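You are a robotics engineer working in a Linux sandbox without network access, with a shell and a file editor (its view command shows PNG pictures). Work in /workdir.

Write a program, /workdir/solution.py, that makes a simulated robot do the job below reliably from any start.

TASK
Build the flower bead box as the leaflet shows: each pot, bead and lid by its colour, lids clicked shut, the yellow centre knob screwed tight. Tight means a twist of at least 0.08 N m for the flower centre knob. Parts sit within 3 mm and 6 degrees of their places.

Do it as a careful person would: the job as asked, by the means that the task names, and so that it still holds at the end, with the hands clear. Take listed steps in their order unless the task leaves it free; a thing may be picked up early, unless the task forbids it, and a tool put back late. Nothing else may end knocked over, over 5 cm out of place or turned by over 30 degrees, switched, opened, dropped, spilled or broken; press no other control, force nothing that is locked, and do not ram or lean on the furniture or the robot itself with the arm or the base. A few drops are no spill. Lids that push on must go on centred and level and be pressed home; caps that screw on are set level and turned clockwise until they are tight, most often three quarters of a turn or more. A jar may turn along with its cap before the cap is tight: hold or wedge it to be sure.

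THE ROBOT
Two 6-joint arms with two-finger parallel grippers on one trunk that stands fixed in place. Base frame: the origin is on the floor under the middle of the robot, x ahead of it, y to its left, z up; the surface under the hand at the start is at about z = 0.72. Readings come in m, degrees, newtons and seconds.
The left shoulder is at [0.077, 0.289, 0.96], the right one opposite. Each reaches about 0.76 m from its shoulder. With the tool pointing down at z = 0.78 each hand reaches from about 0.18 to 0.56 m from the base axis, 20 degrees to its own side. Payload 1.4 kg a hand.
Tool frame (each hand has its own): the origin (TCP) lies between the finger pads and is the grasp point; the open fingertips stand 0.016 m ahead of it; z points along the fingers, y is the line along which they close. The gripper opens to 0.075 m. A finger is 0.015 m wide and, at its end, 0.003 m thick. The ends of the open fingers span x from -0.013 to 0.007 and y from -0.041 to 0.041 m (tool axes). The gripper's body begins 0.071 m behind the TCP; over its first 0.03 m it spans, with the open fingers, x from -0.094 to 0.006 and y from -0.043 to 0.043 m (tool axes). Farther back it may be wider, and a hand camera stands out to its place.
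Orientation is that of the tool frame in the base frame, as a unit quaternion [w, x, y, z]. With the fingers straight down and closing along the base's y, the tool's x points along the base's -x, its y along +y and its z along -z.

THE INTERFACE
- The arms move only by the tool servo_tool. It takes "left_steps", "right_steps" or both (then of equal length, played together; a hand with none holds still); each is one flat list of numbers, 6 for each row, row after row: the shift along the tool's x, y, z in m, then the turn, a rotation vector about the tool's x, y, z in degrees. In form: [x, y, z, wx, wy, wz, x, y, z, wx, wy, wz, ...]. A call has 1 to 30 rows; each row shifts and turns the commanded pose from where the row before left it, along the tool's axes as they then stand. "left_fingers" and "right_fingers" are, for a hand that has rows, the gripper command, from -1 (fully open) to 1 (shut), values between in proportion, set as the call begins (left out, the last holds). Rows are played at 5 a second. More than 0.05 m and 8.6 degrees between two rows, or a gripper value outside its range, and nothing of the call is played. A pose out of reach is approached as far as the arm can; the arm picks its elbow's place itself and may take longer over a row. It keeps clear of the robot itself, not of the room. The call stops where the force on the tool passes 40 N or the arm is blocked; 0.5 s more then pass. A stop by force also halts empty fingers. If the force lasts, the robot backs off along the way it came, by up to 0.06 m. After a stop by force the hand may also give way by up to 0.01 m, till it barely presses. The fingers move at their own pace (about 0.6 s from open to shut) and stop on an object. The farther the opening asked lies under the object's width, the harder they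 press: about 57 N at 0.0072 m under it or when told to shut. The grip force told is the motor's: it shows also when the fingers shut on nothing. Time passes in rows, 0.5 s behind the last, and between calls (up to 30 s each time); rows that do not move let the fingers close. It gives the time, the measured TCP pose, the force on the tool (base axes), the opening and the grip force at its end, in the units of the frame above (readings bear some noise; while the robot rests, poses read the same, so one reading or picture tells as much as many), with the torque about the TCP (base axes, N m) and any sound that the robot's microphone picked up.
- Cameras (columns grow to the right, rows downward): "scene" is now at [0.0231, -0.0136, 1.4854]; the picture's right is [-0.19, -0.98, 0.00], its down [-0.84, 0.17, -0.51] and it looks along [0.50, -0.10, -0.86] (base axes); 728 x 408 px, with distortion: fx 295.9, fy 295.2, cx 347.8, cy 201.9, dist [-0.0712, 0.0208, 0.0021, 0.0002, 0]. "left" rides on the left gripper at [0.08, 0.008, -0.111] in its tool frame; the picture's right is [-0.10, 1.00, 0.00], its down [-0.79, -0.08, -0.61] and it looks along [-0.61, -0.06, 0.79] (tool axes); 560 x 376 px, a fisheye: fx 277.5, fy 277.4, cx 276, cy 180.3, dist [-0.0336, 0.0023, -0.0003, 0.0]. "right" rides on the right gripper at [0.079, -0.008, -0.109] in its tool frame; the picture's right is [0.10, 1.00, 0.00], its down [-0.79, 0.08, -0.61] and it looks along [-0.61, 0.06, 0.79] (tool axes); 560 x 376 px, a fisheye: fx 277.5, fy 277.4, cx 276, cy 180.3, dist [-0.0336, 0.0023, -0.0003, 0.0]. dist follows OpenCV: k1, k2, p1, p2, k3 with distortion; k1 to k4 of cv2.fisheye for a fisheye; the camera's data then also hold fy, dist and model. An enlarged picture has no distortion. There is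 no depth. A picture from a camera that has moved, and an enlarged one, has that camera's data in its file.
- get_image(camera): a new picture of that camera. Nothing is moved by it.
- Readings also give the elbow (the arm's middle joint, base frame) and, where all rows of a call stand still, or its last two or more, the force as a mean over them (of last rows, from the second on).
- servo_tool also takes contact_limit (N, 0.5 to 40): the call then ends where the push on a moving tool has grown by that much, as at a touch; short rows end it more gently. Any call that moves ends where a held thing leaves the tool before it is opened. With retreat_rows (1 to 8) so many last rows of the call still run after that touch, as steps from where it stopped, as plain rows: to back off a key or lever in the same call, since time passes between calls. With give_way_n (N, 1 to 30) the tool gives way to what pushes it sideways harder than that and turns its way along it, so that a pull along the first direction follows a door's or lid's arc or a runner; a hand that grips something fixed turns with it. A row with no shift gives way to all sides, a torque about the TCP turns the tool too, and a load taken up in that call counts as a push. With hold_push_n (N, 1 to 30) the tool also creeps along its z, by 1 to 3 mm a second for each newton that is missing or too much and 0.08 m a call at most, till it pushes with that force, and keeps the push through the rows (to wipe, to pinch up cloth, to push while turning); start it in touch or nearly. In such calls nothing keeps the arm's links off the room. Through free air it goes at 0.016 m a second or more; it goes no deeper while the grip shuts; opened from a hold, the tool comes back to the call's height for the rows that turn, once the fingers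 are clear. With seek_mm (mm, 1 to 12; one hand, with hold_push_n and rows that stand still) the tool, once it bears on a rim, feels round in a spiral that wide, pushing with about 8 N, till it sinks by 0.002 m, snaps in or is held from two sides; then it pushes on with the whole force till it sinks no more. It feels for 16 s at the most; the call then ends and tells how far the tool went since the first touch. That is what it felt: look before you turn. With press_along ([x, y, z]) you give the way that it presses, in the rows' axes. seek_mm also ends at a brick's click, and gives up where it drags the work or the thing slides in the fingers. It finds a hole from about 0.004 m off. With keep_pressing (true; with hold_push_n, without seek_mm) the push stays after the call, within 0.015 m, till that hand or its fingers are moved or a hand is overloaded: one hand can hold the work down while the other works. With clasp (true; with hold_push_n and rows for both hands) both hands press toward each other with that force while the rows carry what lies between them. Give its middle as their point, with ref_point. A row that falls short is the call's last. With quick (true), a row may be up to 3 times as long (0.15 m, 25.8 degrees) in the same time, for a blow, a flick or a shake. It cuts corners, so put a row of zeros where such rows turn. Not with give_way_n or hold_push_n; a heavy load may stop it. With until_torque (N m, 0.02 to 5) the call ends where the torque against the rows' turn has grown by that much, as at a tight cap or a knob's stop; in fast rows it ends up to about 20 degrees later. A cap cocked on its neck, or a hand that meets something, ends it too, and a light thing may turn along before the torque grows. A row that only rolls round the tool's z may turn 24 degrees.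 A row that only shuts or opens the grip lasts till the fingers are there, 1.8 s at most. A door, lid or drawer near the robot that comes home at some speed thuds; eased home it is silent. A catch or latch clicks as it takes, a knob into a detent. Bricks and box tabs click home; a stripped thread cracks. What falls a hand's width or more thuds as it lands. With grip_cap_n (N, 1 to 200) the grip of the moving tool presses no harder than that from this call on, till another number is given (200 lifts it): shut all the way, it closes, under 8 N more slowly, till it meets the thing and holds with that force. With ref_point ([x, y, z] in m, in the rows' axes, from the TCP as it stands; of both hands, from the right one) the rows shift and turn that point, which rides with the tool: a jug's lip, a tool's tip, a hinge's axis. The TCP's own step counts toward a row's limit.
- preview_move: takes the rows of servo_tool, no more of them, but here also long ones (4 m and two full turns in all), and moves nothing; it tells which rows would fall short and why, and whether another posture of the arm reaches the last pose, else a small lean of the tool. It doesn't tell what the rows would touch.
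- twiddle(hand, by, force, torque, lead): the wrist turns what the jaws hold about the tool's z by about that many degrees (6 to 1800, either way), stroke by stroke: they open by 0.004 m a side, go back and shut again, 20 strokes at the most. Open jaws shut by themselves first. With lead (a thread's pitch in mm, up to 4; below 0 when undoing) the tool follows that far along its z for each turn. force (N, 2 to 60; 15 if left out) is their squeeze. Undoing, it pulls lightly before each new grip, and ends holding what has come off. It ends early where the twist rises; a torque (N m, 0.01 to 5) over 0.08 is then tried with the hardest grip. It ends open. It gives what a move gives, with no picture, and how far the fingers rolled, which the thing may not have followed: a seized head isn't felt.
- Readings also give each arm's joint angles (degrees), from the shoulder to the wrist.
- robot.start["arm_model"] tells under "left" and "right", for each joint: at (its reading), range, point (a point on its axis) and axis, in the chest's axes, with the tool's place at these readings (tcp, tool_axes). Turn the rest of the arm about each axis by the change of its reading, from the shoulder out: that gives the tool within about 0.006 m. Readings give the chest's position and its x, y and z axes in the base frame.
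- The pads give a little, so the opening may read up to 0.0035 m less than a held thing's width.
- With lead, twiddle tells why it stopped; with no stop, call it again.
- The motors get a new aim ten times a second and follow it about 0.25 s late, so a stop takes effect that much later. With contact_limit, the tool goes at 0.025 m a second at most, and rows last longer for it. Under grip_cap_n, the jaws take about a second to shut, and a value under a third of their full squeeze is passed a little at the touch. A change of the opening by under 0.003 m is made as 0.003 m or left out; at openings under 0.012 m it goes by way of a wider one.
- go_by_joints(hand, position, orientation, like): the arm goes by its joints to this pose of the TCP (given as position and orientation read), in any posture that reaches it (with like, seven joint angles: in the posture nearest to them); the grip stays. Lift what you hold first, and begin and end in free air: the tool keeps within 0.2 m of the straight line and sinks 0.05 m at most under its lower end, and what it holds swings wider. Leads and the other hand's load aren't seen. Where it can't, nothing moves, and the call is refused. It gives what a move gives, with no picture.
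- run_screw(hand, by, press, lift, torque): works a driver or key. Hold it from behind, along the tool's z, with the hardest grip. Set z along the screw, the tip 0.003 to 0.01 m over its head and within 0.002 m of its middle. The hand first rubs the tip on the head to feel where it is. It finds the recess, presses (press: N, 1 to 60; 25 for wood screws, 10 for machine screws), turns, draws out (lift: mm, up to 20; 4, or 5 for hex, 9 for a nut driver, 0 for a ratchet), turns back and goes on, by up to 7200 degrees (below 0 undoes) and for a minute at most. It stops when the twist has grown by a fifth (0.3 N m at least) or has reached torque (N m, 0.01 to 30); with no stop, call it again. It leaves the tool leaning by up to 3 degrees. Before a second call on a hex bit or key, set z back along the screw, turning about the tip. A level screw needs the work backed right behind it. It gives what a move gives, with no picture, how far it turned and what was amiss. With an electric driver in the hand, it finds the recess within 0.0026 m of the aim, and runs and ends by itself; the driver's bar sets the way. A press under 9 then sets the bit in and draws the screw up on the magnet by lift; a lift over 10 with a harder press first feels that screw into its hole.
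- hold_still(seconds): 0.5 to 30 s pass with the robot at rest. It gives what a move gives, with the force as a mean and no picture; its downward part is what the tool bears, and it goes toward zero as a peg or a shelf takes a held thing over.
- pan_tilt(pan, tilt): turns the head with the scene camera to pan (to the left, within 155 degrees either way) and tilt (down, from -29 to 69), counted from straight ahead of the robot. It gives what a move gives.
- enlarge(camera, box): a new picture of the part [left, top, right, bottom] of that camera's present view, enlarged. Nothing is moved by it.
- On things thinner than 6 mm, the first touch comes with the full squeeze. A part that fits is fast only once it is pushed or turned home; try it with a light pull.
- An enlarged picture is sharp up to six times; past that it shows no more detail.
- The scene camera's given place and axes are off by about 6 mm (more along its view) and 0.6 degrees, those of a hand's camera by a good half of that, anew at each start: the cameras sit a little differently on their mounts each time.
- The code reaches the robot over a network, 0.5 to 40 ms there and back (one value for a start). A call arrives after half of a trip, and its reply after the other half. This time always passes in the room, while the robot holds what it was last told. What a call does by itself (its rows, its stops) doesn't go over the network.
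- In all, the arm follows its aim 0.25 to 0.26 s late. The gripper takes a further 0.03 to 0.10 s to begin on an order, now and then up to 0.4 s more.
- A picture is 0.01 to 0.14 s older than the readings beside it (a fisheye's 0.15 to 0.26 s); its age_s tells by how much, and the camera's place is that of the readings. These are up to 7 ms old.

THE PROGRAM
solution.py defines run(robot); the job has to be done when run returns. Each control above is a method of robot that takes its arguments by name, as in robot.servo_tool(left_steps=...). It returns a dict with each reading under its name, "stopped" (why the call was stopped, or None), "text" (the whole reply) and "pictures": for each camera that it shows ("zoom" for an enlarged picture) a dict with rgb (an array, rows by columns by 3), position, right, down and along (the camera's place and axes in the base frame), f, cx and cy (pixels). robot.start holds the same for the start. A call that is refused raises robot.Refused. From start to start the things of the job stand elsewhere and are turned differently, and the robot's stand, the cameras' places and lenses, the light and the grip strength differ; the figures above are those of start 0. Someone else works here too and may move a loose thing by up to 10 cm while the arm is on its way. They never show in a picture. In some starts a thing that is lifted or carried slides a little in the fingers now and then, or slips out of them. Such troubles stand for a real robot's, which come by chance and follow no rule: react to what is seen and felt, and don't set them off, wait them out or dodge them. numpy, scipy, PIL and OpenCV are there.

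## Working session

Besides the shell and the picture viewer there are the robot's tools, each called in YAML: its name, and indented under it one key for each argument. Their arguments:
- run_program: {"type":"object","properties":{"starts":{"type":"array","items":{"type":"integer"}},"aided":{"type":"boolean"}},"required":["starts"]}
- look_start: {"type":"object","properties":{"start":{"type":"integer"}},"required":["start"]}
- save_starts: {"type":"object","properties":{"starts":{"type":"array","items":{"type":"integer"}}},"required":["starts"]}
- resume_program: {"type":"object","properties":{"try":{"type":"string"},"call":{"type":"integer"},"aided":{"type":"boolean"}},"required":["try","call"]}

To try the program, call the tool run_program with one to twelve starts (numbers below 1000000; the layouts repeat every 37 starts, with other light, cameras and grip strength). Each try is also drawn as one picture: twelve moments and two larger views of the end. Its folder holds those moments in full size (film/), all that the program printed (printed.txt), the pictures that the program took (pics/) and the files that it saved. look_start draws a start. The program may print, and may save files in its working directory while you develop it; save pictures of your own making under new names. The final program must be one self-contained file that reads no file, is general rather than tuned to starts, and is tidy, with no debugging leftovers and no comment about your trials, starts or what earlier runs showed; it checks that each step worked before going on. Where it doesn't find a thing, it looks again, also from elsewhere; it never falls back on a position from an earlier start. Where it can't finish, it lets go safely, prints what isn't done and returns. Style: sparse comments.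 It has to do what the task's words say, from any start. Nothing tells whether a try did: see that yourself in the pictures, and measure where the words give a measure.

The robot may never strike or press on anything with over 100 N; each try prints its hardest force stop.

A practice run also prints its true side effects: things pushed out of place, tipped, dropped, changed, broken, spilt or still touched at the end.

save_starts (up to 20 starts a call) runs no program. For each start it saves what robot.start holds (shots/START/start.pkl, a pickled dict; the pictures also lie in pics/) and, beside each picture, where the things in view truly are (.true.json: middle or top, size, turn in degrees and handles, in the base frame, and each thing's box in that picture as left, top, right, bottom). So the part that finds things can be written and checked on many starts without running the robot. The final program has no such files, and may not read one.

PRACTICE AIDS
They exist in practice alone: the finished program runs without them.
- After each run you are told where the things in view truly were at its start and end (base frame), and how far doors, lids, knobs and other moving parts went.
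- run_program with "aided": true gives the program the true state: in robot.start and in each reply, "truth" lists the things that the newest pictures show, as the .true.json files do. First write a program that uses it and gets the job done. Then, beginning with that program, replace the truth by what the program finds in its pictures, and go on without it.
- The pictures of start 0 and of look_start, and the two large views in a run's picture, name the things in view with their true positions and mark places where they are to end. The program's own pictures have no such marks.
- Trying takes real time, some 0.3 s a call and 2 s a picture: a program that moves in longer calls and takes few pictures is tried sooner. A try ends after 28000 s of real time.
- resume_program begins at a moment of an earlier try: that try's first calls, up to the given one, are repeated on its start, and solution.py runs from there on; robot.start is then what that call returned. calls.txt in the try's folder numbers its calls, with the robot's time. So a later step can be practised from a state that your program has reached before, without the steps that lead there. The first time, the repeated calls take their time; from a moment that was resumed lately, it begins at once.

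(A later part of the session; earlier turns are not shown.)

```bash
cd /workdir && wc -l src/*.py && cat build.py && cat src/60_plan.py
```

```text
  125 src/10_geom.py
  122 src/20_shapes.py
  208 src/30_picture.py
  319 src/40_arm.py
  186 src/50_scene.py
  149 src/60_plan.py
  281 src/70_job.py
  313 src/80_steps.py
 1703 total
import glob,sys
src='\n\n'.join(open(f).read() for f in sorted(glob.glob('/workdir/src/*.py')))
if len(sys.argv)>1 and sys.argv[1]=='final':
    src=''.join(l for l in src.splitlines(True) if not l.rstrip().endswith('#D'))
else:
    src+='\n\n'+open('/workdir/dbg.py').read()+(open(sys.argv[1]).read() if len(sys.argv)>1 else '')
open('/workdir/solution.py','w').write(src); compile(src,'s','exec'); print(len(src.splitlines()),'lines')
# ---------------------------------------------------------------- grips and routes

LEANS = (-28, -14, 0, 12, 24, 35)
CARRY = 0.79  # what is carried stays above this height
TIP_UP = 65  # degrees by which a lying bead is turned up


class Grips:
    """Ways to hold a kind of part: tool poses in the part's frame."""

    def __init__(self, ways, height, lowest, leans=LEANS, shallow=0.0):
        styles = ((18 * MM, 0, 0), (9 * MM, shallow, 5))  # spare opening, height and cost: the second is for tight spots
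        rows = [(*way, lean, *style) for way in ways for lean in leans for style in styles]
        self.yaw, x, self.width, cost, self.lean, self.spare, higher, extra = np.array(rows).T
        poses = tool((x, 0, height), self.yaw, self.lean) @ shift(0.5 * MM)
        bottom = apply(poses, finger(0, 1))[..., 2].min(1) - higher
        self.poses = poses @ shift(z=np.maximum((bottom - lowest) / np.cos(np.radians(self.lean)), -15 * MM))
        self.gap, self.cost = np.minimum(self.width + self.spare, OPEN), cost + extra
        self.points = np.array([hand_points(g) for g in self.gap])


def round_ways(width, step, first=0):
    return [(a, 0, width, 0) for a in np.arange(first, 360, step)]


GRIPS = {
    "pot": Grips([(side + a, 0, 46 * MM, abs(a) / 30) for side in (0, 180) for a in (-27, -10.5, 0, 10.5, 27)]
                 + [(a, -6 * MM, 58 * MM, 1.5) for a in (-90, 90)], 17 * MM, 10.5 * MM),
    "lid": Grips(round_ways(14 * MM, 45, 22.5), 16 * MM, 10 * MM),
    "bead": Grips(round_ways(18.7 * MM, 15), 0, -4.5 * MM, (-35, *LEANS), 2 * MM),
    "lying": Grips(round_ways(18.7 * MM, 180), 0, -4.5 * MM, (-30, -15, 0, 18, 35), 3 * MM),
    "knob": Grips(round_ways(30 * MM, 36), 11 * MM, 5 * MM),
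    "foot": Grips(round_ways(24 * MM, 15), 30 * MM, 22 * MM),
}
KNOB_GRIP = GRIPS["knob"].poses[GRIPS["knob"].lean == 0][0]


class Planner:
    def __init__(self, table, arms):
        self.table, self.arms = table, arms
        self.site = None  # where the foot is about to go
        self.whim, self.dice = 0, np.random.default_rng(1)  # after a failure, other ways get a chance

    def effort(self, arm, poses, points, excepted=None, push=0):
        """How awkward each tool pose is; infinite where it is out of reach or hits something."""
        q = arm.joints(poses)
        higher = arm.joints(above(poses, np.maximum(0.825 - poses[..., 2, 3], 0.045)))
        room = np.minimum(arm.room(q), arm.room(higher) + 3)
        cost = np.where(room > 5, (np.maximum(24 - room, 0) / 9) ** 2 + ((180 - tilt_of(poses)) / 20) ** 2, np.inf)
        cost += np.nan_to_num(np.maximum(arm.bend + 60 - q[..., 2], 0) / 16) ** 2  # a straight elbow wanders
        ok = np.isfinite(cost)
        if not ok.any():
            return cost
        points = np.broadcast_to(points, cost.shape + points.shape[-2:])[ok]
        hand = apply(poses[ok], points)
        clear = np.minimum(arm.plate_room(q[ok], points) + 2 * MM, self.table.back - 0.012 - hand[..., 0].max(1))
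        if push:
            cost[ok] += 8 * (off_plate(apply(arm.forward(q[ok] + arm.bearing(q[ok], push)), points)) < 0)
        if excepted is not None:
            floor = np.where(self.table.off_mat(hand) < 2 * MM, MAT, TABLE)
            height = hand[..., 2] - floor
            clear = np.minimum(clear, np.where(points[..., 2] > 0, 2.4 * height, height - 5 * MM).min(1))
            for part, T in self.table.others(*excepted):
                near = (apart(hand, origin(T)) < RADIUS[part.kind] + 0.015) & (hand[..., 2] < T[2, 3] + 0.065)
                distance = np.ones(near.shape)
                distance[near] = part.shape.distance(T, hand[near])
                clear = np.minimum(clear, distance.min(1))
        cost[ok] += np.where(clear > 2 * MM, (np.maximum(10 * MM - clear, 0) / (4 * MM)) ** 2, np.inf)
        return cost + self.whim * self.dice.random(cost.shape)

    def holding(self, arm, part, poses, check=True, push=0):
        """The effort for each of the part's poses and each grip."""
        grips = GRIPS[part.stance]
        return grips.cost / 2 + self.effort(arm, np.reshape(poses, (-1, 1, 4, 4)) @ grips.poses, grips.points,
                                            [part] if check else None, push)

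    def free_spots(self, part):
        """Level places with room round them, for each arm the handiest first."""
        table = self.table
        grid = np.stack(np.meshgrid(np.arange(0.25, 0.52, 0.015), np.arange(-0.45, 0.451, 0.015)), -1).reshape(-1, 2)
        room = np.full(len(grid), 0.06)
        for other, T in table.others(part) + [(table.foot, self.site)] * (self.site is not None and part.kind != "foot"):
            room = np.minimum(room, apart(grid, origin(T)) - RADIUS[other.kind] - RADIUS[part.kind])
        ok = (np.abs(table.off_mat(grid)) > RADIUS[part.kind] + 0.018) & (room > 0.025)
        ok &= np.abs(grid[:, 1] - table.mat_centre[1]) < 0.5
        spots = []
        for arm in self.arms:
            cost = np.where(ok, np.abs(apart(grid, arm.base) - 0.35) + 0.25 * apart(grid, origin(part.pose))
                            + 2 * (0.06 - room) + np.maximum(0.28 - grid[:, 0], 0), np.inf)
            for _ in range(3):
                if np.isfinite(cost.min()):
                    p = grid[cost.argmin()]
                    spots.append(shift(*p, table.surface(p) + REST[part.stance]))
                    cost[apart(grid, p) < 0.06] = np.inf
        if not spots:
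            raise Trouble("no room for the %s" % part)
        return np.array(spots)

    def spots_for(self, part, step):
        return (self.free_spots(part)[:, None] @ turn("z", np.arange(0, 360, step))).reshape(-1, 4, 4)

    def route(self, part, goals, fine):
        """The next leg: (arm, grip, pose to bring the part to, whether that is a goal)."""
        grips = GRIPS[part.stance]
        strict = np.where((grips.lean != 0) & fine & (part.kind == "knob"), np.inf, 0)
        take = [self.holding(arm, part, part.frame)[0] for arm in self.arms]
        entry = raised(goals, 22 * MM * (fine and part.kind == "bead"))
        give = [self.holding(arm, part, entry, push=28 * (fine and part.kind == "lid")) + strict for arm in self.arms]
        best = np.inf, None
        for arm, a, b in zip(self.arms, take, give):
            goal, grip = np.unravel_index((a + b).argmin(), b.shape)
            best = min(best, ((a + b).min(), (arm, grip, goals[goal], True)), key=lambda item: item[0])
        if best[0] > 5 + self.whim:
            yaws = turn("z", np.arange(0, 360, 60 if part.stance in ("bead", "knob", "foot") else 15))
            for spot in self.free_spots(part):
                stage = [self.holding(arm, part, spot @ yaws, False) for arm in self.arms]
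                onward = np.min([(s + g.min(0)).min(1) for s, g in zip(stage, give)], 0)
                for arm, a, s in zip(self.arms, take, stage):
                    total = 4 + a + s + onward[:, None]
                    i, grip = np.unravel_index(total.argmin(), total.shape)
                    best = min(best, (total.min(), (arm, grip, spot @ yaws[i], False)), key=lambda item: item[0])
        if not np.isfinite(best[0]):
            raise Trouble("no way to bring the %s" % part)
        log("route", part, best[0], best[1][0].hand, "grip", grips.yaw[best[1][1]], grips.lean[best[1][1]], origin(best[1][2]), yaw_of(best[1][2]), best[1][3])  #D
        return best[1]

    def sweep(self, arm, centre):
        """The hand's yaws between which it can turn the knob, the anticlockwise one first."""
        yaws = np.degrees(np.arctan2(*(centre - arm.base)[1::-1])) + np.arange(124, -125, -4)
        poses = shift(*centre) @ turn("z", yaws) @ KNOB_GRIP
        ok = np.isfinite(self.effort(arm, poses, hand_points(52 * MM))) & (arm.room(arm.joints(poses)) > 10)
        runs = [list(run) for good, run in itertools.groupby(range(len(yaws)), ok.item) if good]
        run = max(runs, key=len, default=[])
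        if len(run) < 18:
            raise Trouble("no room to turn the knob")
        return yaws[run[0]], yaws[run[-1]]

    def views(self, arm, point, ways, distance=0.26):
        """Tool poses from which the hand camera sees a point; for each roll the nearest lean that works."""
        ahead = np.degrees(np.arctan2(*(point - arm.base)[1::-1]))
        sight = origin(arm.lens_mount) + np.array([-0.42, 0, 0.91]) * distance
        found = []
        for roll, wish in ways:
            leans = np.array(sorted(range(-25, 41, 5), key=lambda lean: abs(lean - wish)))
            poses = tool(point, ahead + roll, leans) @ shift(*-sight)
            poses = raised(poses, np.maximum(CARRY + 0.02 + 0.1 * distance - poses[:, 2, 3], 0))
            good = np.isfinite(self.effort(arm, poses, hand_points(OPEN))) & (arm.room(arm.joints(poses)) > 10)
            found += list(poses[good][:1])
        return found
```

```bash
cd /workdir && cat src/70_job.py
```

```text
# ---------------------------------------------------------------- looking and handling

SQUEEZE = {"pot": 25, "lid": 200, "bead": 20, "knob": 20, "foot": 45}
SPREAD = {"foot": 1.0, "pot": 2.0, "lid": 3.0, "knob": 3.0}  # how roughly a sighting calibrates
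YAWS = {"bead": (0,), "knob": range(0, 36, 6)}
ANY_TILT = (0.02, 0.02, 0.02, 20, 20, 20)
BEAD_POSES = [np.eye(4)] + [turn("z", a) @ turn("y", b) for b in (30, 60, 90) for a in range(0, 360 if b < 90 else 180, 12)]


class Worker:
    def __init__(self, robot):
        self.robot = robot
        self.arms = [Arm(robot, "left"), Arm(robot, "right")]
        self.table = Table(robot)
        self.plan = Planner(self.table, self.arms)
        self.foot = self.table.foot

    def park(self, arm):
        spot = tool((0.26, 0.49 * arm.side, 0.97), 43 * arm.side)
        if np.linalg.norm(origin(arm.pose) - origin(spot)) > 0.04:
            arm.travel(spot, 0.86)

    def use(self, arm):
        for other in self.arms:
            if other is not arm:
                self.park(other)

    def survey(self):
        self.use(None)
        pictures = self.table.overview()
        if not self.table.find_foot(pictures):
            raise Trouble("the foot is not in view")
        found = self.table.find_loose(pictures)
        for part, T in self.table.others(self.foot):
            if part.fitted is None and T[0, 3] > HIDDEN and apart(origin(T), origin(self.foot.pose)) > 0.085:
                part.pose = None
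        for part, T in found.items():
            part.put(T, True)

    def scan(self, x, y):
        """Looks for missing parts with a hand camera, as where the plate hides the table."""
        arm = self.arms[int(y < 0)]
        self.use(arm)
        arm.travel(tool((x, y, 0.905), 0, -25 if x < 0.35 else 10), 0.86, gap=OPEN)
        picture = arm.look()
        arm.white = picture.white = picture.grey() if x < 0.35 else arm.white
        for part, T in self.table.find_loose([picture]).items():
            if part.pose is None:
                part.put(T)

    def search(self, part):
        for x, y in itertools.product((0.29, 0.46), (0.13, -0.13, 0.36, -0.36)):
            if part.pose is None:
                self.scan(x, y)
        if part.pose is None:
            raise Trouble("the %s is not to be found" % part)

    def calibrate(self, arm, ways):
        """Views the foot from several sides. The views count only if it stood still meanwhile."""
        self.use(arm)
        before, seen = self.foot.pose, []
        for view in self.plan.views(arm, origin(before), ways):
            arm.travel(view, 0.835, gap=OPEN)
            picture = self.table.block(arm.look(origin(before), 0.125), self.foot)
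            T, quality = self.table.spot_foot(picture)
            show("calibration", picture, np.eye(4) if T is None else T, quality)  #D
            if quality > 0.7:
                seen.append(arm.sighting(T))
        self.survey()
        if apart(origin(before), origin(self.foot.pose)) > 4 * MM or abs(yaw_of(inv(before) @ self.foot.pose)) > 3:
            raise Trouble("the foot has moved")
        if len(seen) < 2:
            raise Trouble("the %s hand does not see the foot" % arm.hand)
        arm.learn(seen, self.foot.pose[2, 3], self.foot.mark, self.foot.surveyed, SPREAD["foot"])

    def find(self, picture, part, guess, reach, depth, sure=0.8):
        """Fits a part near a guess, first as it is expected to stand, then otherwise."""
        shape = self.table.assembly() if part is self.foot else part.shape
        best = picture.locate(shape, guess, reach, depth, YAWS.get(part.kind, (-4, 0, 4)), slack=ANY_TILT)
        if best[1] < sure and part.kind == "bead":
            return better(best, picture.locate(shape, guess, reach, 0.04, slack=ANY_TILT, poses=BEAD_POSES))
        if best[1] < min(sure, 0.72):
            return better(best, picture.locate(shape, guess, max(reach, 10 * MM), 0.04, (-9, 0, 9), 9, ANY_TILT))
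        return best

    def sight(self, arm, part, near=False):
        """Measures a loose part with the hand camera."""
        reach = 5 * MM if near else 18 * MM
        picture = self.table.block(arm.look(origin(part.pose), RADIUS[part.kind] + reach), part)
        T, quality = self.find(picture, part, part.pose, reach, 0.015 if near else 0.04)
        show(str(part), picture, T, quality)  #D
        if quality < 0.62 or picture.share(part.colour, apply(T, part.shape.skin)) < 0.3:
            if part is not self.foot:
                part.pose = None
            raise Trouble("the %s is not where it was" % part)
        if apart(origin(T), origin(part.pose)) > 14 * MM:
            part.put(T)
        part.pose, height = T, float(self.table.surface(origin(T)))
        if part.kind == "bead":
            part.pose = picture.slide(T, height + REST[part.stance], 1.2 * MM)
            log("  slid", origin(part.pose) * 1e3)  #D
        elif not near and abs(T[2, 3] - height) < 6 * MM and tilt_of(T) < 5:
            part.pose = arm.learn([arm.sighting(T)], height, part.mark, part.surveyed, SPREAD[part.kind])

    def check_grip(self, arm, picture=None, weight=1.0):
        """Measures how the part sits in the fingers. Unless it has slid, its distance and turn are averaged."""
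        part, guess = arm.load, arm.pose @ arm.held
        if arm.gap < arm.width / 2:
            raise Trouble("the %s has left the fingers" % part)
        picture = picture or arm.look(origin(guess), RADIUS[part.kind] + 6 * MM)
        T, quality = self.find(picture, part, guess, 4 * MM, 0.012, 0.5 if part.kind == "bead" else 0.8)
        show("held %s" % part, picture, T, quality)  #D
        if quality < 0.5:
            raise Trouble("the %s is not seen in the fingers" % part)
        ray, step, turned = unit(origin(T) - picture.eye), origin(T) - origin(guess), rotvec(T @ inv(guess))
        steady = np.linalg.norm(np.cross(ray, step)) < 0.9 * MM and abs(ray @ step) < 4.5 * MM
        arm.trust = arm.trust * steady + weight
        back = 1 - weight / arm.trust
        log("  in hand moved along", ray @ step * 1e3, "across", np.linalg.norm(np.cross(ray, step)) * 1e3, turned.round(1), "trust", arm.trust, "gap", arm.gap * 1e3)  #D
        T = placed(spin(-back * turned * (np.linalg.norm(turned) < 4)) @ T, origin(T) - back * ray * (ray @ step))
        arm.held = inv(arm.pose) @ T
        if arm.stance != "lying" and abs((arm.grip @ arm.held)[2, 2]) < np.cos(np.radians(22)):
            raise Trouble("the %s has turned in the fingers" % part)

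    def gauge(self, arm, near=None, weight=1.0):
        """Measures the foot, and the part held over it, in one picture."""
        near = origin(arm.pose) if near is None else near
        picture = arm.look(0.6 * near + 0.4 * origin(self.foot.pose), 72 * MM)
        if arm.load:
            self.check_grip(arm, picture, weight)
            picture.blockers += [b @ inv(arm.pose @ arm.held) for b in arm.load.shape.bodies]
        shape = self.table.assembly()
        T, quality = picture.locate(shape, self.foot.pose, 8 * MM, 0.015, (-2, 0, 2))
        if quality < 0.65:
            yaws = range(-15, 16, 3) if self.table.knob.fitted is None else range(-60, 12, 3)
            T, quality = better((T, quality), picture.locate(shape, self.foot.pose, 20 * MM, 0.03, yaws))
        show("foot", picture, T, quality)  #D
        if quality < 0.55:
            raise Trouble("the foot is not where it was")
        self.foot.pose = T
        return picture

    def floor(self, arm):
        """The least height of the tool on its way."""
        if not arm.load:
            return CARRY + 0.025
        hang = arm.pose[2, 3] - apply(arm.pose @ arm.held, arm.load.shape.corners)[:, 2].min()
        return CARRY + hang + 0.025 * (arm.load is self.foot)

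    def pick(self, arm, part, grip):
        """Takes the part up; gives False if it lies otherwise than the grip was planned for."""
        stance, planned = part.stance, part.frame
        grips, step = GRIPS[stance], REPEAT[stance]
        spare = grips.spare[grip]

        def frame():
            yaw = (yaw_of(part.frame) - yaw_of(planned) + step / 2) % step - step / 2
            return placed(planned @ turn("z", yaw), origin(part.pose))

        self.use(arm)
        arm.travel(above(planned @ grips.poses[grip], 0.05), self.floor(arm), gap=max(grips.gap[grip], 40 * MM))
        self.sight(arm, part)
        if part.stance != stance or apart(origin(frame()), origin(planned)) > 0.015 \
                or abs(yaw_of(inv(planned) @ frame())) > 20:
            return False
        goal = frame() @ grips.poses[grip]
        arm.move(above(goal, 0.028), gap=grips.gap[grip])
        arm.settle(above(goal, 0.028), within=spare / 6, tilt=2, depth=3 * MM, tries=4)
        arm.move(raised(goal, 6 * MM), 0.01)
        arm.settle(raised(goal, 4 * MM), within=spare / 7, tilt=2, depth=2.5 * MM, tries=3)
        self.sight(arm, part, True)
        if part.stance != stance:
            return False
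        arm.settle(frame() @ grips.poses[grip], within=1.2 * MM, tilt=1.5, tries=6)
        arm.held, arm.grip, arm.stance, arm.spare = inv(arm.pose) @ part.pose, grips.poses[grip], stance, spare
        arm.held[1, 3], arm.trust = inv(arm.grip)[1, 3], 0.7
        arm.shut(SQUEEZE[part.kind])
        part.put(part.pose)
        if abs(arm.gap - grips.width[grip]) > 5 * MM:
            raise Trouble("the fingers did not close on the %s" % part)
        arm.load, arm.width = part, arm.gap
        arm.move(above(arm.pose, 0.045 if part is self.foot else 0.022), 0.008)
        self.check_grip(arm)
        return True

    def release(self, arm, by=12 * MM):
        arm.load.put(arm.pose @ arm.held)
        arm.load = None
        arm.set_gap(arm.gap + min(by, arm.spare))
        arm.move(above(arm.pose, 0.04), 0.01)

    def carrying(self, arm, target):
        """The tool pose that puts the held part at a pose; a round part may be turned."""
        if arm.stance == "lying":
            return target @ arm.grip @ shift(*origin(inv(arm.grip)) - origin(arm.held))
        if arm.stance in ("bead", "knob"):
            held = arm.held @ turn("x", 180 * ((arm.grip @ arm.held)[2, 2] < 0))
            return target @ turn("z", yaw_of(arm.grip) - yaw_of(inv(held))) @ inv(held)
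        return target @ inv(arm.held)

    def set_down(self, arm, target, sure=True):
        """Lowers the held part until it stands and lets go. Unless sure of the grip, it goes by feel."""
        arm.travel(raised(self.carrying(arm, target), 0.03), self.floor(arm), 0.025)
        if sure:
            self.check_grip(arm)
        goal, point = self.carrying(arm, target), origin(arm.held)
        for height in [7] if sure else [20, 13, 7]:
            arm.move(raised(goal, height * MM), 0.008)
        arm.settle(raised(goal, 4 * MM), point, 3 * MM, 1.0, 1.2 * MM, 5 if sure else 2)
        friction = arm.stick.copy()
        for height in (1 * MM, -2 * MM, -4 * MM):
            if not arm.settle(raised(goal, height), point, 5 * MM, 3.0, 1.0 * MM, 2):
                break
        arm.stick = friction
        height = (apply(arm.pose, point) - apply(goal, point))[2]
        log("  down", height * 1e3)  #D
        if sure and height > 7 * MM:
            raise Trouble("something lies where the %s was to go" % arm.load)
        arm.play([arm.q])
        self.release(arm)

    def put_away(self, arm):
        """Sets what the hand holds on a free spot."""
        part = arm.load
        if abs((arm.grip @ arm.held)[2, 2]) < np.cos(np.radians(15)):
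            arm.held = placed(inv(arm.grip), origin(arm.held))
        for height in (0, 3 * MM, 6 * MM):
            targets = raised(self.plan.spots_for(part, 30), height)
            cost = self.plan.effort(arm, self.carrying(arm, targets), hand_points(arm.gap + arm.spare), [part])
            if np.isfinite(cost.min()):
                return self.set_down(arm, targets[cost.argmin()], False)
        raise Trouble("no room for the %s" % part)

    def bring(self, part, goals, fine):
        """Takes a part, by way of a free spot if need be; gives the arm that holds it and its goal."""
        for _ in range(8):
            self.search(part)
            lying = part.stance == "lying" and fine
            if lying:  # tipped most of the way, a bead falls on its flat end
                wanted = raised(self.plan.spots_for(part, 30), 0.5 * MM)
                wanted = np.vstack([wanted @ turn("y", a) for a in (-TIP_UP, TIP_UP)])
            else:
                wanted = goals()
            arm, grip, target, final = self.plan.route(part, wanted, fine and not lying)
            if self.pick(arm, part, grip):
                if final and not lying:
                    return arm, target
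                self.set_down(arm, target)
        raise Trouble("the %s does not come within reach" % part)

    def look_below(self, arm, part, guess):
        """Looks for a part that has left the fingers where it would have landed."""
        part.put(guess)
        over_foot = apart(origin(guess), origin(self.foot.pose)) < RADIUS["foot"]
        drop = guess[2, 3] - self.table.surface(origin(guess)) - REST[part.stance] - over_foot * PERCH[part.kind]
        guess = raised(guess, -max(drop, 0))
        picture = arm.look(origin(guess), RADIUS[part.kind] + 0.03)
        T, quality = self.find(picture, part, guess, 25 * MM, 0.08)
        show("lost %s" % part, picture, T, quality)  #D
        part.pose = T if quality > 0.6 else None

    def recover(self):
        """Frees both hands and looks at the table anew."""
        reply = self.robot.hold_still(seconds=1.5)
        for arm in self.arms:
            arm.read(reply)
        for arm in self.arms:
            lost = arm.load if arm.load and arm.gap < arm.width / 2 else None
            if lost:
                arm.load, guess = None, arm.pose @ arm.held
            if not arm.load and arm.pose[2, 3] < CARRY + 0.02:
                arm.set_gap(arm.gap + 5 * MM)
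            arm.regain()
            if arm.pose[2, 3] < CARRY + 0.02:
                arm.move(above(arm.pose, 0.035), 0.01)
            if lost and lost is not self.foot:
                arm.set_gap(OPEN)
                self.look_below(arm, lost, guess)
            if arm.load:
                self.put_away(arm)
        self.survey()
```

```bash
cd /workdir && cat src/80_steps.py
```

```text
# ---------------------------------------------------------------- the leaflet's steps

# Heights above a part's place, in mm: where it first meets the foot, how far it is lowered, and how far it must get.
ENTRY = {"pot": (6.5, 0.5, 4.5), "bead": (19.0, 12.0, 15.5), "lid": (5.8, 2.5, 4.6), "knob": (9.0, 6.0, 8.4)}
PLAY = {"pot": 0.9 * MM, "bead": 1.0 * MM, "lid": 0.75 * MM, "knob": 0.75 * MM}  # how far out of line it may enter
TWIST = 0.18  # N m beyond the wrist's own friction; 0.08 is tight


def seated(part, off, slack=1):
    """Whether a pose, relative to the part's place, counts as in place."""
    aside, height, tilt, yaw = np.array([apart(origin(off), (0, 0)) / MM, abs(off[2, 3]) / MM,
                                         90 - abs(90 - tilt_of(off)), abs(yaw_of(off))]) / slack
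    if part.kind == "bead":
        return aside < 3 and height < 3 and tilt < 15
    return aside < 2.6 and height < (3 if part.kind == "lid" else 2) and tilt < 2.5 and (yaw < 5 or part.kind == "knob")


class Job(Worker):
    def __init__(self, robot):
        super().__init__(robot)
        self.site = None  # where the foot was stood
        self.clicked = set()
        self.tight = False

    def prepare(self):
        self.survey()
        for arm in self.arms:
            if not arm.sightings:
                self.scan(0.29, 0.13 * arm.side)
                if not arm.find_fingertips():
                    raise Trouble("the fingertips are not seen")
                self.calibrate(arm, ((0, 10), (45, 15), (90, 0), (0, 30), (-45, 5), (-85, 10)))

    def place_foot(self):
        """Stands the foot where both hands reach all its seats, clear of the mat's edge."""
        table = self.table
        x = min(0.335, table.front - 0.098) if table.front > 0.385 else table.front + 0.068

        def in_the_way(y):
            return [p for p, T in table.others(self.foot) if apart(origin(T), (x, y)) < 0.112 + RADIUS[p.kind]]

        y = min(np.arange(-0.03, 0.031, 0.01), key=lambda y: len(in_the_way(y)) + 20 * abs(y))
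        self.plan.site = site = shift(x, y, table.surface((x, y)))
        for part in in_the_way(y):
            self.set_down(*self.bring(part, functools.partial(self.plan.spots_for, part, 30), False))
        if apart(origin(self.foot.pose), (x, y)) > 0.015:
            yaws = 72 * np.floor(yaw_of(self.foot.pose) / 72) + np.array([0, 72])
            self.set_down(*self.bring(self.foot, lambda: site @ turn("z", yaws), False))
            self.survey()
        if apart(origin(self.foot.pose), (x, y)) > 0.025:
            raise Trouble("the foot does not stand in its place")
        for arm in self.arms[::-1]:
            self.calibrate(arm, ((80, 0), (0, -10), (-80, 0)))
        self.site, self.plan.site = site, None

    def measure(self, picture, part, home):
        """The part's pose in the picture relative to a place on the foot, and how well it fits there."""
        place = self.foot.pose @ home
        T, quality = picture.locate(part.shape, place, 3 * MM, 0.012, YAWS.get(part.kind, (-2, 2)))
        show("fitted %s" % part, picture, T, quality)  #D
        if part.kind == "bead":
            T = picture.slide(T, place[2, 3])
        return inv(place) @ T, quality

    def check_pot(self, picture, pot):
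        place = self.table.where(pot)
        T, quality = picture.locate(pot.shape, place, 3 * MM, 0, (-2, 2), slack=(2e-3, 2e-3, 3e-5, 0.05, 0.05, 2))
        show("seated %s" % pot, picture, T, quality)  #D
        if quality < 0.66:
            pot.fitted, pot.pose = None, place
            raise Trouble("the %s has left its seat" % pot)

    def line_up(self, arm, spun, height, aside):
        """Brings the held part to hang just over its place; gives the tool's pose with the part in place."""
        part = arm.load

        def goal(over):
            return self.carrying(arm, raised(self.foot.pose @ part.home, over) @ turn("z", spun)) @ shift(aside)

        def underside():
            return origin(arm.held) - inv(arm.pose)[:3, 2] * REST[part.kind]

        arm.travel(goal(height + 0.02), self.floor(arm), 0.025)
        picture = self.gauge(arm)
        if part.kind in ("bead", "lid"):
            self.check_pot(picture, self.table.parts["pot", part.colour])
        arm.move(goal(height + 5 * MM), 0.008)
        for tries in range(6):
            arm.settle(goal(height), underside(), PLAY[part.kind] * 0.65, 1.2, 1.0 * MM, 8)
            self.gauge(arm, weight=0.3)
            miss = apply(goal(height), underside()) - apply(arm.pose, underside())
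            log("  miss", miss * 1e3, rotvec(goal(0) @ inv(arm.pose)).round(1))  #D
            worst = max(np.hypot(*miss[:2]) / PLAY[part.kind], abs(miss[2]) / (2 * MM),
                        tilt_of(goal(0) @ inv(arm.pose)) / (4 if part.kind == "bead" else 2))
            if worst < 1 + 0.1 * tries:
                return goal(0), underside()
            if tries % 2:
                arm.anchor()
        raise Trouble("the %s does not line up" % part)

    def insert(self, arm, spun):
        """Lowers the held part into its place in short steps, keeping in line."""
        part = arm.load
        entry, end, needed = np.array(ENTRY[part.kind]) * MM
        for aside in np.array([0, 1.1, -1.1]) * PLAY[part.kind]:  # its distance from the camera is the least sure
            goal, point = self.line_up(arm, spun, entry + (3.5 if part.kind == "bead" else 2.5) * MM, aside)
            friction = arm.stick.copy()
            for height in np.linspace(entry, end, int((entry - end) / (2.5 * MM)) + 2):
                arm.settle(raised(goal, height), point, 0.7 * MM, 2.0, 1.0 * MM, 3)
                if (apply(arm.pose, point) - apply(goal, point))[2] > height + 3 * MM:
                    break
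            if (apply(arm.pose, point) - apply(goal, point))[2] > needed - MM:
                arm.push(3)
            arm.stick = friction
            self.gauge(arm, weight=0.3)
            off = origin(inv(self.foot.pose @ part.home) @ arm.pose @ arm.held)
            log("  sunk", off * 1e3, "by arm", (apply(arm.pose, point) - apply(goal, point)) * 1e3)  #D
            if off[2] < needed and np.hypot(*off[:2]) < 3 * MM:
                return
            arm.move(raised(arm.pose, 0.02), 0.008)
        raise Trouble("the %s does not go in" % part)

    def click(self, arm):
        """Sets the held lid on and pushes, harder and harder, until it is heard to snap in."""
        lid, before = arm.load, arm.snaps
        for _ in range(3):
            self.insert(arm, 0)
            try:
                for force in range(10, 35, 3):
                    if arm.snaps == before and lid not in self.clicked:
                        arm.push(force)
                        log("  press", force, arm.reply[arm.hand + "_wrist_force"], origin(inv(self.foot.pose @ lid.home) @ arm.pose @ arm.held) * 1e3)  #D
                arm.play([arm.q] * 2)
            except Trouble:
                if arm.snaps == before:
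                    raise
                arm.set_gap(arm.gap + 12 * MM)
                arm.regain()
            if arm.snaps > before or lid in self.clicked:
                return self.clicked.add(lid)
            arm.move(raised(arm.pose, 0.02), 0.008)
        raise Trouble("the %s does not click" % lid)

    def inspect(self, arm, part, from_here=True):
        """Checks from up to three sides that the part sits in its place."""
        place = origin(self.foot.pose @ part.home)
        views = self.plan.views(arm, place + [0, 0, 0.02], ((0, -20), (70, -10), (-70, -10)), 0.15)[:2]
        for view in [None] * (from_here or not views) + views:
            if view is not None:
                self.use(arm)
                arm.travel(view, CARRY + 0.025, gap=OPEN)
            picture = self.gauge(arm, place)
            off, quality = self.measure(picture, part, part.home)
            log("FITTED", part, quality, (origin(off) * 1e3).round(2), rotvec(off).round(1))  #D
            if quality > 0.55 and seated(part, off):
                part.fitted = part.home
                return True
        T, quality = self.find(picture, part, self.foot.pose @ part.home, 18 * MM, 0.04)
        part.pose = T if quality > 0.55 else None
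        return False

    def fit(self, part):
        def goals():
            return self.foot.pose @ part.home @ turn("z", np.arange(0, 360, 15 if part.kind == "bead" else 360))

        near = part.pose is not None and apart(origin(part.pose), origin(goals()[0])) < 8 * MM
        if near and (part.kind != "lid" or part in self.clicked):
            if self.inspect(self.arms[int(part.pose[1, 3] < 0)], part, False):
                return
        arm, target = self.bring(part, goals, True)
        if part.kind == "lid":
            self.click(arm)
        else:
            self.insert(arm, yaw_of(inv(goals()[0]) @ target) if part.kind == "bead" else 0)
        self.release(arm, 4.5 * MM if part.kind == "bead" else 12 * MM)
        if not self.inspect(arm, part):
            raise Trouble("the %s does not sit in its place" % part)

    def start_knob(self):
        """Sets the knob on the stud and gives it a first turn."""
        knob = self.table.knob
        arm, _ = self.bring(knob, lambda: self.foot.pose @ knob.home @ turn("z", np.arange(0, 360, 12)), True)
        first, last = self.plan.sweep(arm, origin(self.foot.pose @ knob.home))
        self.insert(arm, first - 10 - yaw_of(self.foot.pose) - yaw_of(arm.grip) + yaw_of(KNOB_GRIP))
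        knob.fitted, arm.load = inv(self.foot.pose) @ arm.pose @ arm.held, None
        arm.follow(self.arc(arm, first - 10, last), 0.035, push=3)

    def arc(self, arm, start, end, over=0.0):
        centre = origin(self.foot.pose @ shift(z=self.table.knob.fitted[2, 3] + over))
        return arm.joints(shift(*centre) @ turn("z", np.linspace(start, end, int(abs(start - end) / 3) + 2)) @ KNOB_GRIP)

    def regrip(self, arm, first):
        """Opens, turns the hand back, measures the knob and takes it again; gives the hand's yaw."""
        knob = self.table.knob
        if apart(origin(arm.pose), origin(self.foot.pose)) < 0.01 and arm.pose[2, 3] < self.foot.pose[2, 3] + 0.075:
            arm.play([arm.q], 52 * MM)
            now = first - (first - yaw_of(arm.pose @ inv(KNOB_GRIP)) + 30) % 360 + 30
            arm.follow(np.vstack([arm.q, self.arc(arm, now, first - 15, 4 * MM)]), 0.038)
            arm.anchor()
        else:
            self.use(arm)
            arm.travel(arm.true(self.arc(arm, first - 15, first - 15, 0.03)[0]), CARRY + 0.04, gap=52 * MM)
        picture = self.gauge(arm)
        on_axis = shift(z=knob.fitted[2, 3])
        off, quality = self.measure(picture, knob, on_axis)
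        log("KNOB", quality, origin(on_axis @ off) * 1e3, tilt_of(off), yaw_of(self.foot.pose))  #D
        if quality < 0.55 or apart(origin(off), (0, 0)) > 3 * MM or tilt_of(off) > 4:
            knob.fitted, knob.pose = None, self.foot.pose @ on_axis @ off
            raise Trouble("the knob does not sit on the stud")
        knob.fitted = on_axis @ shift(z=off[2, 3]) @ turn("z", yaw_of(off))
        yaw = first - (first - yaw_of(self.foot.pose @ knob.fitted)) % 36
        goal = arm.true(self.arc(arm, yaw, yaw)[0])
        arm.move(raised(goal, 1.5 * MM), 0.03)
        arm.settle(raised(goal, MM), within=1.6 * MM, tilt=2, tries=5)
        arm.shut(SQUEEZE["knob"])
        if abs(arm.gap - 30.5 * MM) > 4 * MM:
            raise Trouble("the fingers did not close on the knob")
        return yaw

    def stroke(self, arm, start, end, step, push, idle):
        """Turns the knob in steps until the twist rises over the idle one; tells whether it did."""
        stops = np.linspace(start, end, int((start - end) / step) + 2)
        for start, end in zip(stops, stops[1:]):
            arm.follow(self.arc(arm, start, end), 0.038, push=push)
            twist = arm.reply[arm.hand + "_moment"][2]
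            log("  turn", arm.q[5].round(), (arm.aim - arm.q)[5].round(2), twist, arm.reply[arm.hand + "_wrist_force"])  #D
            if twist - np.median(idle) > TWIST:
                arm.play([arm.aim] * 5)
                log("  again", (arm.aim - arm.q)[5].round(2), arm.reply[arm.hand + "_moment"][2], np.median(idle))  #D
                if arm.reply[arm.hand + "_moment"][2] - np.median(idle) > 0.85 * TWIST:
                    return True
            elif twist - np.median(idle) < TWIST / 2.5:
                idle.append(twist)
        return False

    def screw_knob(self):
        """Turns the knob down stroke by stroke, pressing harder if the foot turns along."""
        knob = self.table.knob
        if knob.fitted is None:
            self.start_knob()
        centre = origin(self.foot.pose @ knob.home)
        arm = min(self.arms, key=lambda arm: apart(origin(arm.pose), centre) + 0.01 * (arm.side + 1))
        first, last = self.plan.sweep(arm, centre)
        idle, heights, push = [0.07], [], 3
        for _ in range(30):
            heading = yaw_of(self.foot.pose)
            yaw = self.regrip(arm, first)
            heights.append(knob.fitted[2, 3] - HOME["knob"])
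            low = heights[-1] < 1.3 * MM
            push = min(max(push + 3 * (abs(wrap(heading - yaw_of(self.foot.pose))) > 4), 5 * low), 14)
            if not low and len(heights) > 4 and heights[-5] - heights[-1] < 0.6 * MM:
                knob.fitted, knob.pose = None, self.foot.pose @ knob.fitted
                raise Trouble("the thread does not take")
            if self.stroke(arm, yaw, last, 10 if low else 100, push, idle) and low:
                arm.play([arm.q] * 2, 52 * MM)
                arm.move(raised(arm.pose, 0.03), 0.01)
                self.tight = self.inspect(arm, knob)
                if self.tight:
                    return
                raise Trouble("the knob does not sit in its place")
        raise Trouble("the knob does not get tight")

    def undone(self):
        """What is left of the job, in the leaflet's order."""
        parts = [self.table.parts[kind, colour] for kind in ("pot", "bead", "lid") for colour in COLOURS]
        bare = all(part.fitted is None for part in parts)
        astray = self.site is None or bare and apart(origin(self.foot.pose), origin(self.site)) > 0.03
        return ([("finding the parts", self.prepare)] * (not all(arm.sightings for arm in self.arms))
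                + [("the foot", self.place_foot)] * bool(astray)
                + [("the %s" % part, functools.partial(self.fit, part)) for part in parts if part.fitted is None]
                + [("the knob", self.screw_knob)] * (not self.tight))

    def build(self):
        failures, upset = collections.Counter(), False
        while self.undone():
            name, step = self.undone()[0]
            log("STEP", name, "real", round(time.time() - T0), "cpu", round(time.process_time()))  #D
            try:
                self.plan.whim = 1.5 * max(failures[name] - 1, 0)
                if upset:
                    self.recover()
                else:
                    step()
                    checkpoint(self, name.replace(" ", ""))  #D
                upset = False
            except Trouble as trouble:
                print("Trouble with %s: %s" % (name, trouble))
                log("TROUBLE", trouble)  #D
                failures[name] += 1
                upset = True
                if failures[name] > 7:
                    raise

    def let_go(self):
        """Leaves nothing in the hands and draws them back."""
        for arm in self.arms:
            for action in (arm.regain, lambda: arm.load and self.put_away(arm),
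                           lambda: arm.set_gap(arm.gap + 12 * MM), lambda: self.park(arm)):
                try:
                    action()
                except (Trouble, self.robot.Refused):
                    pass


def run(robot):
    job = Job(robot)
    try:
        job.build()
        print("The box is built.")
    except (Trouble, robot.Refused) as trouble:
        print("Stopped: %s. Not done: %s." % (trouble, ", ".join(name for name, _ in job.undone())))
    finally:
        job.let_go()
```

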